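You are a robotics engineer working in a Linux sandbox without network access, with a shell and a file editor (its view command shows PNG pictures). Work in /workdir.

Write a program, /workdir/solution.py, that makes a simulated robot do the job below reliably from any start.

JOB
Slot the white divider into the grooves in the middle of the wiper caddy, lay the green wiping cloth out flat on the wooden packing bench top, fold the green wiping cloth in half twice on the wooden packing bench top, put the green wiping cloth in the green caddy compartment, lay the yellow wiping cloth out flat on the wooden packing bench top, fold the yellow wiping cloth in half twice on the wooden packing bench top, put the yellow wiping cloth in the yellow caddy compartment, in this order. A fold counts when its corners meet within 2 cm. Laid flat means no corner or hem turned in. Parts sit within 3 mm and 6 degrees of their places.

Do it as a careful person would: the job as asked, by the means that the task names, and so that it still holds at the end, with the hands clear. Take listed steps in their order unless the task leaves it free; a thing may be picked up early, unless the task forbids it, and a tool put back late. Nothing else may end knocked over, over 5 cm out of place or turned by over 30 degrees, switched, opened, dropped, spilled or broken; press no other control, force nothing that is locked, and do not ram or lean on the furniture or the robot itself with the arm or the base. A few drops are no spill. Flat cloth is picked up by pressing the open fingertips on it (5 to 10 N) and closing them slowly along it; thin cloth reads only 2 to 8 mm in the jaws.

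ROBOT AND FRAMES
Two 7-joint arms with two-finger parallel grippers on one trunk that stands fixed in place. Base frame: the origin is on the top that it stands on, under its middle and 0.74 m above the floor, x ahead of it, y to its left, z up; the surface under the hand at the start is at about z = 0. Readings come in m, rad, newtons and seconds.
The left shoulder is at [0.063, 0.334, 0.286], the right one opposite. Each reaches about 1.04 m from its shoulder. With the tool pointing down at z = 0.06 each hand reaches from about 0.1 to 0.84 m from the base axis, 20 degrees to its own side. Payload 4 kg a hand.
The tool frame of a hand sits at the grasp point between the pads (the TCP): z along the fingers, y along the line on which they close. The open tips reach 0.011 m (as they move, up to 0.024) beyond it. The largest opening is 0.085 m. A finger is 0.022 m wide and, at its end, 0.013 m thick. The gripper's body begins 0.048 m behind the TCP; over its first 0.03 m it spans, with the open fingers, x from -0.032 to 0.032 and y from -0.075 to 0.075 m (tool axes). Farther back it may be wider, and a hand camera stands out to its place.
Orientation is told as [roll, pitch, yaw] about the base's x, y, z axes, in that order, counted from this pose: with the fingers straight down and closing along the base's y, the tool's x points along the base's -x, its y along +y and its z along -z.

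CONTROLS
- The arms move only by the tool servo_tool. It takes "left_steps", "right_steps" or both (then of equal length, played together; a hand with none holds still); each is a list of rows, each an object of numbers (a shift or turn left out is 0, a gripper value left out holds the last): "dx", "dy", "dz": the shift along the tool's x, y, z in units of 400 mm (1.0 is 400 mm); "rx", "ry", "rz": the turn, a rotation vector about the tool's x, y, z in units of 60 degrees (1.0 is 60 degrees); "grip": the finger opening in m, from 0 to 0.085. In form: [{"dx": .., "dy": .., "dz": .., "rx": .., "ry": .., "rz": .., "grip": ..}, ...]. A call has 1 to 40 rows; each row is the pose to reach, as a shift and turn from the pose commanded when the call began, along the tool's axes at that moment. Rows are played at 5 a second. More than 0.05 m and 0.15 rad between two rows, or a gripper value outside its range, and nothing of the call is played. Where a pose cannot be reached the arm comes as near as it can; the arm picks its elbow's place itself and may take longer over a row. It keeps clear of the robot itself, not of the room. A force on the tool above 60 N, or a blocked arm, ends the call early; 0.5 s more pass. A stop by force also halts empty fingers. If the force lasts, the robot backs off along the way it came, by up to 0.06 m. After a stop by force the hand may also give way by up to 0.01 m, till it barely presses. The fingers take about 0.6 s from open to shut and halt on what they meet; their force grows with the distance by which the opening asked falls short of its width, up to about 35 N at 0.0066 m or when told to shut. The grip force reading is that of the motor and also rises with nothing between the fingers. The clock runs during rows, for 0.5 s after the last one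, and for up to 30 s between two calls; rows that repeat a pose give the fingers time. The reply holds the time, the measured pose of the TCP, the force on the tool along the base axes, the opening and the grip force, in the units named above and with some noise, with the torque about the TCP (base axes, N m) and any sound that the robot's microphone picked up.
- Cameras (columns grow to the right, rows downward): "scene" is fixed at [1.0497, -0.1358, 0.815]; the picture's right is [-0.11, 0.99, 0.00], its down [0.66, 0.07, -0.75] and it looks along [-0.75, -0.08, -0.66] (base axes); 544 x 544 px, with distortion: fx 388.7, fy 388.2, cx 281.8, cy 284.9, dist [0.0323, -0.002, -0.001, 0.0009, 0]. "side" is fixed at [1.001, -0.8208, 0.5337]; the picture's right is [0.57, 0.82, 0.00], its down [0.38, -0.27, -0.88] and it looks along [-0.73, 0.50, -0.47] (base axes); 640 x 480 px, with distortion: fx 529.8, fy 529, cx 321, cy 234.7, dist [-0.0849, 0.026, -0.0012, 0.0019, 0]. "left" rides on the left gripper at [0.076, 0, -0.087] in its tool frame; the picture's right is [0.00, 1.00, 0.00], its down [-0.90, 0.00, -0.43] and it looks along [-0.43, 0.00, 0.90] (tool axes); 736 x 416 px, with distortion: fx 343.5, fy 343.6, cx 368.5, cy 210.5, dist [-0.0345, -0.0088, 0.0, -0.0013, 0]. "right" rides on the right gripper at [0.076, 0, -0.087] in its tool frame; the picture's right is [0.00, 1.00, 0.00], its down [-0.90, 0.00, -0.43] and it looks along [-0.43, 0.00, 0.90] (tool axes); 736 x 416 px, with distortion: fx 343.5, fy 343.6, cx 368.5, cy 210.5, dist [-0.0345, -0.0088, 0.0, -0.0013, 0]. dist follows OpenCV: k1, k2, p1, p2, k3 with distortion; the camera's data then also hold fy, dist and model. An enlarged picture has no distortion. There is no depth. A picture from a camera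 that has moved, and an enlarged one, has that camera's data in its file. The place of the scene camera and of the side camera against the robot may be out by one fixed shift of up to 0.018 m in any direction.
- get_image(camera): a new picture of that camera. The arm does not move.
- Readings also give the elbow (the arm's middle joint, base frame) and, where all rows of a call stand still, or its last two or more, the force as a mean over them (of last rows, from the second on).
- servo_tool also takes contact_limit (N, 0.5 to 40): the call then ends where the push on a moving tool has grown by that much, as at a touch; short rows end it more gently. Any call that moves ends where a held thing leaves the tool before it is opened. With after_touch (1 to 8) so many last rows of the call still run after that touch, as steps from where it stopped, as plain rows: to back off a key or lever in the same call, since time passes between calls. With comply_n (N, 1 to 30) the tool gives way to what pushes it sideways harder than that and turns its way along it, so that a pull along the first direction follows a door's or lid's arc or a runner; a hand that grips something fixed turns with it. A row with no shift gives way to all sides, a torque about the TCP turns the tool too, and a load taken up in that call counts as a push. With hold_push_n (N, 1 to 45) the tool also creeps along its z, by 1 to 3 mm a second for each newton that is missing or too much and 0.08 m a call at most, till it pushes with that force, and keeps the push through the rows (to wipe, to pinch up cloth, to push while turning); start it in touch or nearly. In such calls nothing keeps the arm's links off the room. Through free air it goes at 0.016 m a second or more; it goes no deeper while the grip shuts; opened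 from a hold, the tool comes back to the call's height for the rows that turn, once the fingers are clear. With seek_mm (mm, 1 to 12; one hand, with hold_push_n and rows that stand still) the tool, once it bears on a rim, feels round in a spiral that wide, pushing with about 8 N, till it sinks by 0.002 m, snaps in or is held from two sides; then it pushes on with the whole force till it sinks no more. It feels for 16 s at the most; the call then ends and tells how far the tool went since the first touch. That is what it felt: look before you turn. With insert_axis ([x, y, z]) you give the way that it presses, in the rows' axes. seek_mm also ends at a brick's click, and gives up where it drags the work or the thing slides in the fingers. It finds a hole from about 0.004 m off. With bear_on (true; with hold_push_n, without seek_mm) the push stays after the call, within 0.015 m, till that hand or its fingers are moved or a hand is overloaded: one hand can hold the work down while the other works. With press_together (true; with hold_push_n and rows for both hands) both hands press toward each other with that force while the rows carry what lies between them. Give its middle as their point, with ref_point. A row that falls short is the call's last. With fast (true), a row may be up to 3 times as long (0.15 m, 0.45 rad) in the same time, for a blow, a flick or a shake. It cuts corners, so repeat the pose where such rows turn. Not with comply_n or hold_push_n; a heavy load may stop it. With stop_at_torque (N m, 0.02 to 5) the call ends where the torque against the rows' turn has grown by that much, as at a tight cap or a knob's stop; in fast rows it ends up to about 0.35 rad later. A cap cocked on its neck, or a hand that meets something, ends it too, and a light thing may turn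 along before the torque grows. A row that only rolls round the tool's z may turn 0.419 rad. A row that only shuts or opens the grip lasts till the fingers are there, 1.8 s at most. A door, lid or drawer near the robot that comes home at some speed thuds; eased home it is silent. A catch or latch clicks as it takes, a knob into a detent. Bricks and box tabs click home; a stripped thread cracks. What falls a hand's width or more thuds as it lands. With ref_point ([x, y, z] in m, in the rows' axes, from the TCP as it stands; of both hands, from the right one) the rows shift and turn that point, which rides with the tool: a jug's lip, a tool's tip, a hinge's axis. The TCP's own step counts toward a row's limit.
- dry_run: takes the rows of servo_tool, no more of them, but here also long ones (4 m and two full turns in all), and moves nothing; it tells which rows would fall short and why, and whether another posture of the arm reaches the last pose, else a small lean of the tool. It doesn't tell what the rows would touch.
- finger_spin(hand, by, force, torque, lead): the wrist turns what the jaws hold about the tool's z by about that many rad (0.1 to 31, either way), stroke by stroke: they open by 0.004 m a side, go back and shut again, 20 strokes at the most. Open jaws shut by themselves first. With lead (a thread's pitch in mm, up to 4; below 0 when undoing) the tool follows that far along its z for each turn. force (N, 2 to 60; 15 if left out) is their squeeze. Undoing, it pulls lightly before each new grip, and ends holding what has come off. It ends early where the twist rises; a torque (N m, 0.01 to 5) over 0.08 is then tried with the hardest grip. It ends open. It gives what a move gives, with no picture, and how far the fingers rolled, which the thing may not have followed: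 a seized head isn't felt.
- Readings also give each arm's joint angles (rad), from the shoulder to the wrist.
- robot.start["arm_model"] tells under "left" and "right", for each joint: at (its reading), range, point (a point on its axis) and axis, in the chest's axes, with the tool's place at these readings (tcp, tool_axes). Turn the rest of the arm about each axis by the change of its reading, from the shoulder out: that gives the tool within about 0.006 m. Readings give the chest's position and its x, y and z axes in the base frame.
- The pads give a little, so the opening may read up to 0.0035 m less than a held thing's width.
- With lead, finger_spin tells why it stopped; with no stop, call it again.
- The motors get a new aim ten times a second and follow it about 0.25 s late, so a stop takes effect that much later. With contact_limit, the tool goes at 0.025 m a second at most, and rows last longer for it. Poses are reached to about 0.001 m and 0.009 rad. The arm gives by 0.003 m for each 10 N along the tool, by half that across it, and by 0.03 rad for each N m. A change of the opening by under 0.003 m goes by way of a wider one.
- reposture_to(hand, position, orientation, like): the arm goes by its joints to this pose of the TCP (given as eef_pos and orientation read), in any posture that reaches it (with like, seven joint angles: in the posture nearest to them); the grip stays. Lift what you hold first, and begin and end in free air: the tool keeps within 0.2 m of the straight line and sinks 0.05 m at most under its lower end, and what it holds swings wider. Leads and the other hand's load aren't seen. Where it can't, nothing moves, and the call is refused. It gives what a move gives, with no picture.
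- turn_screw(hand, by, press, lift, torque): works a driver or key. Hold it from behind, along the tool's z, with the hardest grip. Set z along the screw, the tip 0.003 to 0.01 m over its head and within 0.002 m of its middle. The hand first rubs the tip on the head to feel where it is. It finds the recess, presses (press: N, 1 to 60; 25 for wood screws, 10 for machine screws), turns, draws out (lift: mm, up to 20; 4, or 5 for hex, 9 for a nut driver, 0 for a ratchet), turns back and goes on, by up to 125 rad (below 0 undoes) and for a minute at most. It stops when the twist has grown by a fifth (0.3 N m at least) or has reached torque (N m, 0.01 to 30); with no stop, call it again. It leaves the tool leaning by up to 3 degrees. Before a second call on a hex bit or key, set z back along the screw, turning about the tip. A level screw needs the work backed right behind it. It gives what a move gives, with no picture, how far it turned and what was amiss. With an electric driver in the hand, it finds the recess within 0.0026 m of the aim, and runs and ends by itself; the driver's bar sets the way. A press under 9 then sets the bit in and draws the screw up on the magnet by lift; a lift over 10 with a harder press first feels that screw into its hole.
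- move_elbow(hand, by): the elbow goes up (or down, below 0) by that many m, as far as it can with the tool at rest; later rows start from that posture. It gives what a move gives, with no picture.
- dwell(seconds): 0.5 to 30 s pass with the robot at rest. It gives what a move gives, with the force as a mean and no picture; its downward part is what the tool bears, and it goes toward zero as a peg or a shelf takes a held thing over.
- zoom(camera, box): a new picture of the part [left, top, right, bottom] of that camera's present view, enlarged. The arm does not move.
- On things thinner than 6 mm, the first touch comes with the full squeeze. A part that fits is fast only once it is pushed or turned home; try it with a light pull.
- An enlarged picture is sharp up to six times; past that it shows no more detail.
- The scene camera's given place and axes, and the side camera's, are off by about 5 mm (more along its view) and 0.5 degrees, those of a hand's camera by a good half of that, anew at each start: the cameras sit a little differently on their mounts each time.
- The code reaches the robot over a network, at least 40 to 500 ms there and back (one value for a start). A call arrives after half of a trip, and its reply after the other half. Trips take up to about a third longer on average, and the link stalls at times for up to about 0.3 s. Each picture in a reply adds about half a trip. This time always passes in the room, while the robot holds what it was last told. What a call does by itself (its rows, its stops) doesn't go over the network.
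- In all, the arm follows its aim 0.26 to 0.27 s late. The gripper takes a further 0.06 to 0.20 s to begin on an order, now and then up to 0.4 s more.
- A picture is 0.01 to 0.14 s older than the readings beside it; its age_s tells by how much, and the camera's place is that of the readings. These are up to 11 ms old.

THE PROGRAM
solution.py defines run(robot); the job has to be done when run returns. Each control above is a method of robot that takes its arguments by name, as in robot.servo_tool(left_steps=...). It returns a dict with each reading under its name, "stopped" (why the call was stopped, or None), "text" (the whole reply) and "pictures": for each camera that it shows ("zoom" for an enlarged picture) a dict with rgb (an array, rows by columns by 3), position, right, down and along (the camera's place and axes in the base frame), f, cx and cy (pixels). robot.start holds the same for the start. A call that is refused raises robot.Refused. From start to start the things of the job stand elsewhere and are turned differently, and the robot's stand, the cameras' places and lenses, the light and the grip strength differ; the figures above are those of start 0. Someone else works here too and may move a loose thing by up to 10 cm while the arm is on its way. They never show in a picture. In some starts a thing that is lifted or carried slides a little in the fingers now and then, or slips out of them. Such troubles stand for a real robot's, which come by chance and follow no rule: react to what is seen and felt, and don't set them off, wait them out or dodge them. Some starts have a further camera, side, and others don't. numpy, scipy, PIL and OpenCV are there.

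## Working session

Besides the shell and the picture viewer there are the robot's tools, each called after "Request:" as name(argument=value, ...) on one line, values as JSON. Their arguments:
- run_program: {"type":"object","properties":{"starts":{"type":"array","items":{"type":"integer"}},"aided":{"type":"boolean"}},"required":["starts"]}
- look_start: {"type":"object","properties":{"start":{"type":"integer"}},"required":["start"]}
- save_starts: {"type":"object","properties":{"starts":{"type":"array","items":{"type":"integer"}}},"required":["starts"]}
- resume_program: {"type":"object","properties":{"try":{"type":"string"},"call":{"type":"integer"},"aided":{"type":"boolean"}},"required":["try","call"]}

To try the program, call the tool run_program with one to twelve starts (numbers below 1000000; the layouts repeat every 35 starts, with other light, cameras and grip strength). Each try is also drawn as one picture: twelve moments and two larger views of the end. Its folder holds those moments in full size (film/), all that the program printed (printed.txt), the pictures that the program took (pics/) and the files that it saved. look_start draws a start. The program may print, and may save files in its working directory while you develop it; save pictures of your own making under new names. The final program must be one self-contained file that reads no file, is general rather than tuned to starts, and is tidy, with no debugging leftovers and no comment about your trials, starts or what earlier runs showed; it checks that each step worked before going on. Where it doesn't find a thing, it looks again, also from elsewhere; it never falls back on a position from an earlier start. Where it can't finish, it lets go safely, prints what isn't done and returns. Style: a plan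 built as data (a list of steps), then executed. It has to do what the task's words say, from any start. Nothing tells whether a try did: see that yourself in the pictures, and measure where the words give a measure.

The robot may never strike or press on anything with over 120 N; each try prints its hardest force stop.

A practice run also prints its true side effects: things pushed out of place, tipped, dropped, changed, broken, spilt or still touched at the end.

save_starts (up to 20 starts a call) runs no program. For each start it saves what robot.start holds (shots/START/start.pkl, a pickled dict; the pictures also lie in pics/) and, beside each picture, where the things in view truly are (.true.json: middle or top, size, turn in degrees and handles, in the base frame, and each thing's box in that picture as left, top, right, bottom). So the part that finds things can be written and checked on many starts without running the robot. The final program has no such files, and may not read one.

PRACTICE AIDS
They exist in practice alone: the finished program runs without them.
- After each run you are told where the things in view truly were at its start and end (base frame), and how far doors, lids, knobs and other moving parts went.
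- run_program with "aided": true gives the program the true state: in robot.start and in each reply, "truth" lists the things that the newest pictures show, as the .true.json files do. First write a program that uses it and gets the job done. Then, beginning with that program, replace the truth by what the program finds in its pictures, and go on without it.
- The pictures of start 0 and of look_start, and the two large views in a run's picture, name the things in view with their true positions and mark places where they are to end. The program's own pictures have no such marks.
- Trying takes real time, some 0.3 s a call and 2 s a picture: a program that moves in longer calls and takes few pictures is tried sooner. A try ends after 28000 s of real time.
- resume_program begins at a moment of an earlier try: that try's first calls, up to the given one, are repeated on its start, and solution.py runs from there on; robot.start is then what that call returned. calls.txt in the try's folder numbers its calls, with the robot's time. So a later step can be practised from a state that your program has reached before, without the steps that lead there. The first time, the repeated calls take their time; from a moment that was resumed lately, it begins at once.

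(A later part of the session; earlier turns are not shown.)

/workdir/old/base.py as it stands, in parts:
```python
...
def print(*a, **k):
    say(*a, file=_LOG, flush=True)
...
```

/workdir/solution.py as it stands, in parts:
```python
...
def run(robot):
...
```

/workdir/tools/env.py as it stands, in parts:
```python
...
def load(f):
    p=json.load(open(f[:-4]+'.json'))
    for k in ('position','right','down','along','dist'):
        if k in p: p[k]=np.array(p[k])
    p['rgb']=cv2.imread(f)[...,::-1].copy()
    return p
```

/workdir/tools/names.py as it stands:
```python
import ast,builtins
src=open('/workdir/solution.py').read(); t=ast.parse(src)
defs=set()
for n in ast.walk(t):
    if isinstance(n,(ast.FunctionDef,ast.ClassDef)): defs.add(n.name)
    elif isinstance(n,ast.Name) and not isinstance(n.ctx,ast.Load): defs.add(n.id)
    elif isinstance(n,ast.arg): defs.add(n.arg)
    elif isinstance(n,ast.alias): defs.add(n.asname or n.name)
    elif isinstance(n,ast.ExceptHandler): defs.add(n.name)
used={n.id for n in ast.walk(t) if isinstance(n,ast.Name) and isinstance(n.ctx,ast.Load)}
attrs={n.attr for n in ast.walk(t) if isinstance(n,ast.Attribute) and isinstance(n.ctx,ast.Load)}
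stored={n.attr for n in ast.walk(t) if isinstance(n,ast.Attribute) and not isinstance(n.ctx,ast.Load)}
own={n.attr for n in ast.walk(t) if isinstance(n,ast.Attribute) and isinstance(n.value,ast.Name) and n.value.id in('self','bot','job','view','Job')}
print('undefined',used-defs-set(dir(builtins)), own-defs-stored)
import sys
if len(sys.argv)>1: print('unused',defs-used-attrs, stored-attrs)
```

Request:
resume_program(try="116_start423", call=37, aided=false)

```text
start 423: the program ran to its end; ended at 164 s after 34 calls; force stops 0; side effects: none; picture: runs/122_start423/film.png
truly, at the start (base frame, m): white divider middle [0.333, 0.166, 0.018], turned -176.0 degrees; green wiping cloth middle [0.449, -0.617, 0.018]; wooden packing bench top top [0.17, -0.225, 0.0], turned -90.0 degrees; green caddy compartment top [0.44, -0.085, 0.004], turned 90.0 degrees; yellow wiping cloth middle [0.128, -0.624, 0.021]; yellow caddy compartment top [0.25, -0.085, 0.004], turned 90.0 degrees; wiper caddy middle [0.345, -0.085, 0.02], turned 90.0 degrees
truly, at the end (base frame, m): white divider middle [0.322, 0.131, 0.022], turned 158.0 degrees; green wiping cloth middle [0.449, -0.617, 0.018]; wooden packing bench top top [0.17, -0.225, 0.0], turned -90.0 degrees; green caddy compartment top [0.357, 0.218, 0.004], turned 158.0 degrees; yellow wiping cloth middle [0.128, -0.624, 0.021]; yellow caddy compartment top [0.286, 0.042, 0.004], turned 158.0 degrees; wiper caddy middle [0.322, 0.13, 0.02], turned 158.0 degrees; short black tube middle [0.261, 0.53, 0.063], turned 90.0 degrees; short silver tube middle [0.203, 0.53, 0.063], turned 90.0 degrees; short black tube middle [0.145, 0.53, 0.063], turned 90.0 degrees; loose chain link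 middle [0.305, 0.23, -0.193], turned -94.0 degrees
truly, parts that move: filler tool head slides from 0 (shut) to 40 (open) mm: 0 at the start, 0 to 0 on the way, 0 at the end
[87] STEP find the caddy and the cloths
[120] caddy [0.322, 0.13] 1.186 edge 0.568 [0.4, -0.259] 0.127 bias {'left': [0.0, -0.002, -0.0], 'right': [-0.002, -0.005, -0.001]}
[120] STEP slot the divider into the caddy
[129] divider [0.3366, 0.1671, -176.3887, 0.1786, 0.016]
[149] in [0.321, 0.131, 0.014] [-1.5, 0.1, 2.0]
[160]   !left p=[0.323, 0.13, 0.06] miss=0.041 0.01 f=[0.9, -0.4, 0.6] gap=0.0038 q=[0.67, 0.43, 0.02, 2.2, -0.01, 0.51, -0.26] stopped in row 2 (left hand): the held thing left the tool; the commanded pose is now the measured one
[163] seated [0.0002, 0.0005, -0.0002, 0.0398]
```

```bash
cd /workdir; cp old/final_1243.py solution.py; tail -40 solution.py
```

```text
        self.carry(self.held("left"), *(at(goal + s * way, z) for s, z in path), step=0.018, hold=1)
        release = ((0.001, 0, 0.012), (0.003, 0.002, 0.02), (0.005, 0.005, 0.028), (0.01, 0.012, 0.036), (0.02, 0.024, 0.04), (0.025, 0.05, 0.04), (0.025, 0.09, 0.04))
        bot.play({"left": [(bot.aim["left"].by(at(way * s, z)), opening) for s, z, opening in release]})
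        self.check_fold(colour, 2, along(heading(way) + np.pi / 2), floor=0.004)
        if np.abs((self.view.outline - goal) @ self.axes.T).max() > CADDY[1] / 2:
            raise Trouble("the cloth is not inside its compartment")
# ---------------------------------------------------------------- the plan

COLOURS = ("green", "yellow")

# Each step: what it is, what does it and with what, how many steps to go back when it fails, how often it may fail.
PLAN = [
    ("find the caddy and the cloths", Job.survey, (), 0, 3),
    ("slot the divider into the caddy", Job.slot_divider, (), 1, 8),
]
for _colour in COLOURS:
    PLAN += [
        (f"lay the {_colour} cloth out flat", Job.lay_flat, (_colour,), 0, 3),
        (f"fold the {_colour} cloth in half", Job.fold_once, (_colour,), 1, 12),
        (f"fold the {_colour} cloth in half again", Job.fold_again, (_colour,), 2, 12),
        (f"put the {_colour} cloth in its compartment", Job.stow, (_colour,), 3, 8),
    ]


def run(robot):
    job, index, failures = Job(robot), 0, [0] * len(PLAN)
    while index < len(PLAN):
        text, action, arguments, back, allowed = PLAN[index]
        try:
            action(job, *arguments)
            index += 1
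        except (Trouble, robot.Refused) as trouble:
            print(f"Could not {text}: {trouble}.")
            job.let_go()
            failures[index] += 1
            if failures[index] > allowed or job.bot.last["time_s"] > PATIENCE:
                break
            index -= back
    for text, *_ in PLAN[index:]:
        print("Not done:", text)
```

```bash
cd /workdir; python3 - <<'E'
import re
s=open('old/final_1243.py').read()
s=re.sub(r'\n+(# -{20,} [^\n]*\n)', r'\n\n\n\1', s)
open('solution.py','w').write(s)
import ast
assert ast.dump(ast.parse(s))==ast.dump(ast.parse(open('old/final_1243.py').read()))
E
python3 -m py_compile solution.py; python3 tools/names.py u; grep -nE "\bopen\(|pickle|imwrite|imread|truth|# dev|\bnote\(|import time|start ?[0-9]" solution.py; python3 - <<'E'
import sys,pickle,glob; sys.path.insert(0,'.')
import solution as S
class R:
    class Refused(Exception): pass
    start=pickle.load(open(sorted(glob.glob('shots/*/start.pkl'))[0],'rb'))
    def servo_tool(self,**k): raise R.Refused("refused")
    reposture_to=move_elbow=servo_tool
S.run(R())
E
cp solution.py old/final_1248.py; wc -l solution.py
```

```text
undefined set() set()
unused {None, '__init__', '_'} set()
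Could not find the caddy and the cloths: refused.
Could not find the caddy and the cloths: refused.
Could not find the caddy and the cloths: refused.
Could not find the caddy and the cloths: refused.
Not done: find the caddy and the cloths
Not done: slot the divider into the caddy
Not done: lay the green cloth out flat
Not done: fold the green cloth in half
Not done: fold the green cloth in half again
Not done: put the green cloth in its compartment
Not done: lay the yellow cloth out flat
Not done: fold the yellow cloth in half
Not done: fold the yellow cloth in half again
Not done: put the yellow cloth in its compartment
1294 solution.py
```

```bash
cd /workdir && cmp solution.py old/final_1248.py && python3 -c "import ast;ast.parse(open('solution.py').read());print('parses')"; wc -l solution.py
```

```text
parses
1294 solution.py
```

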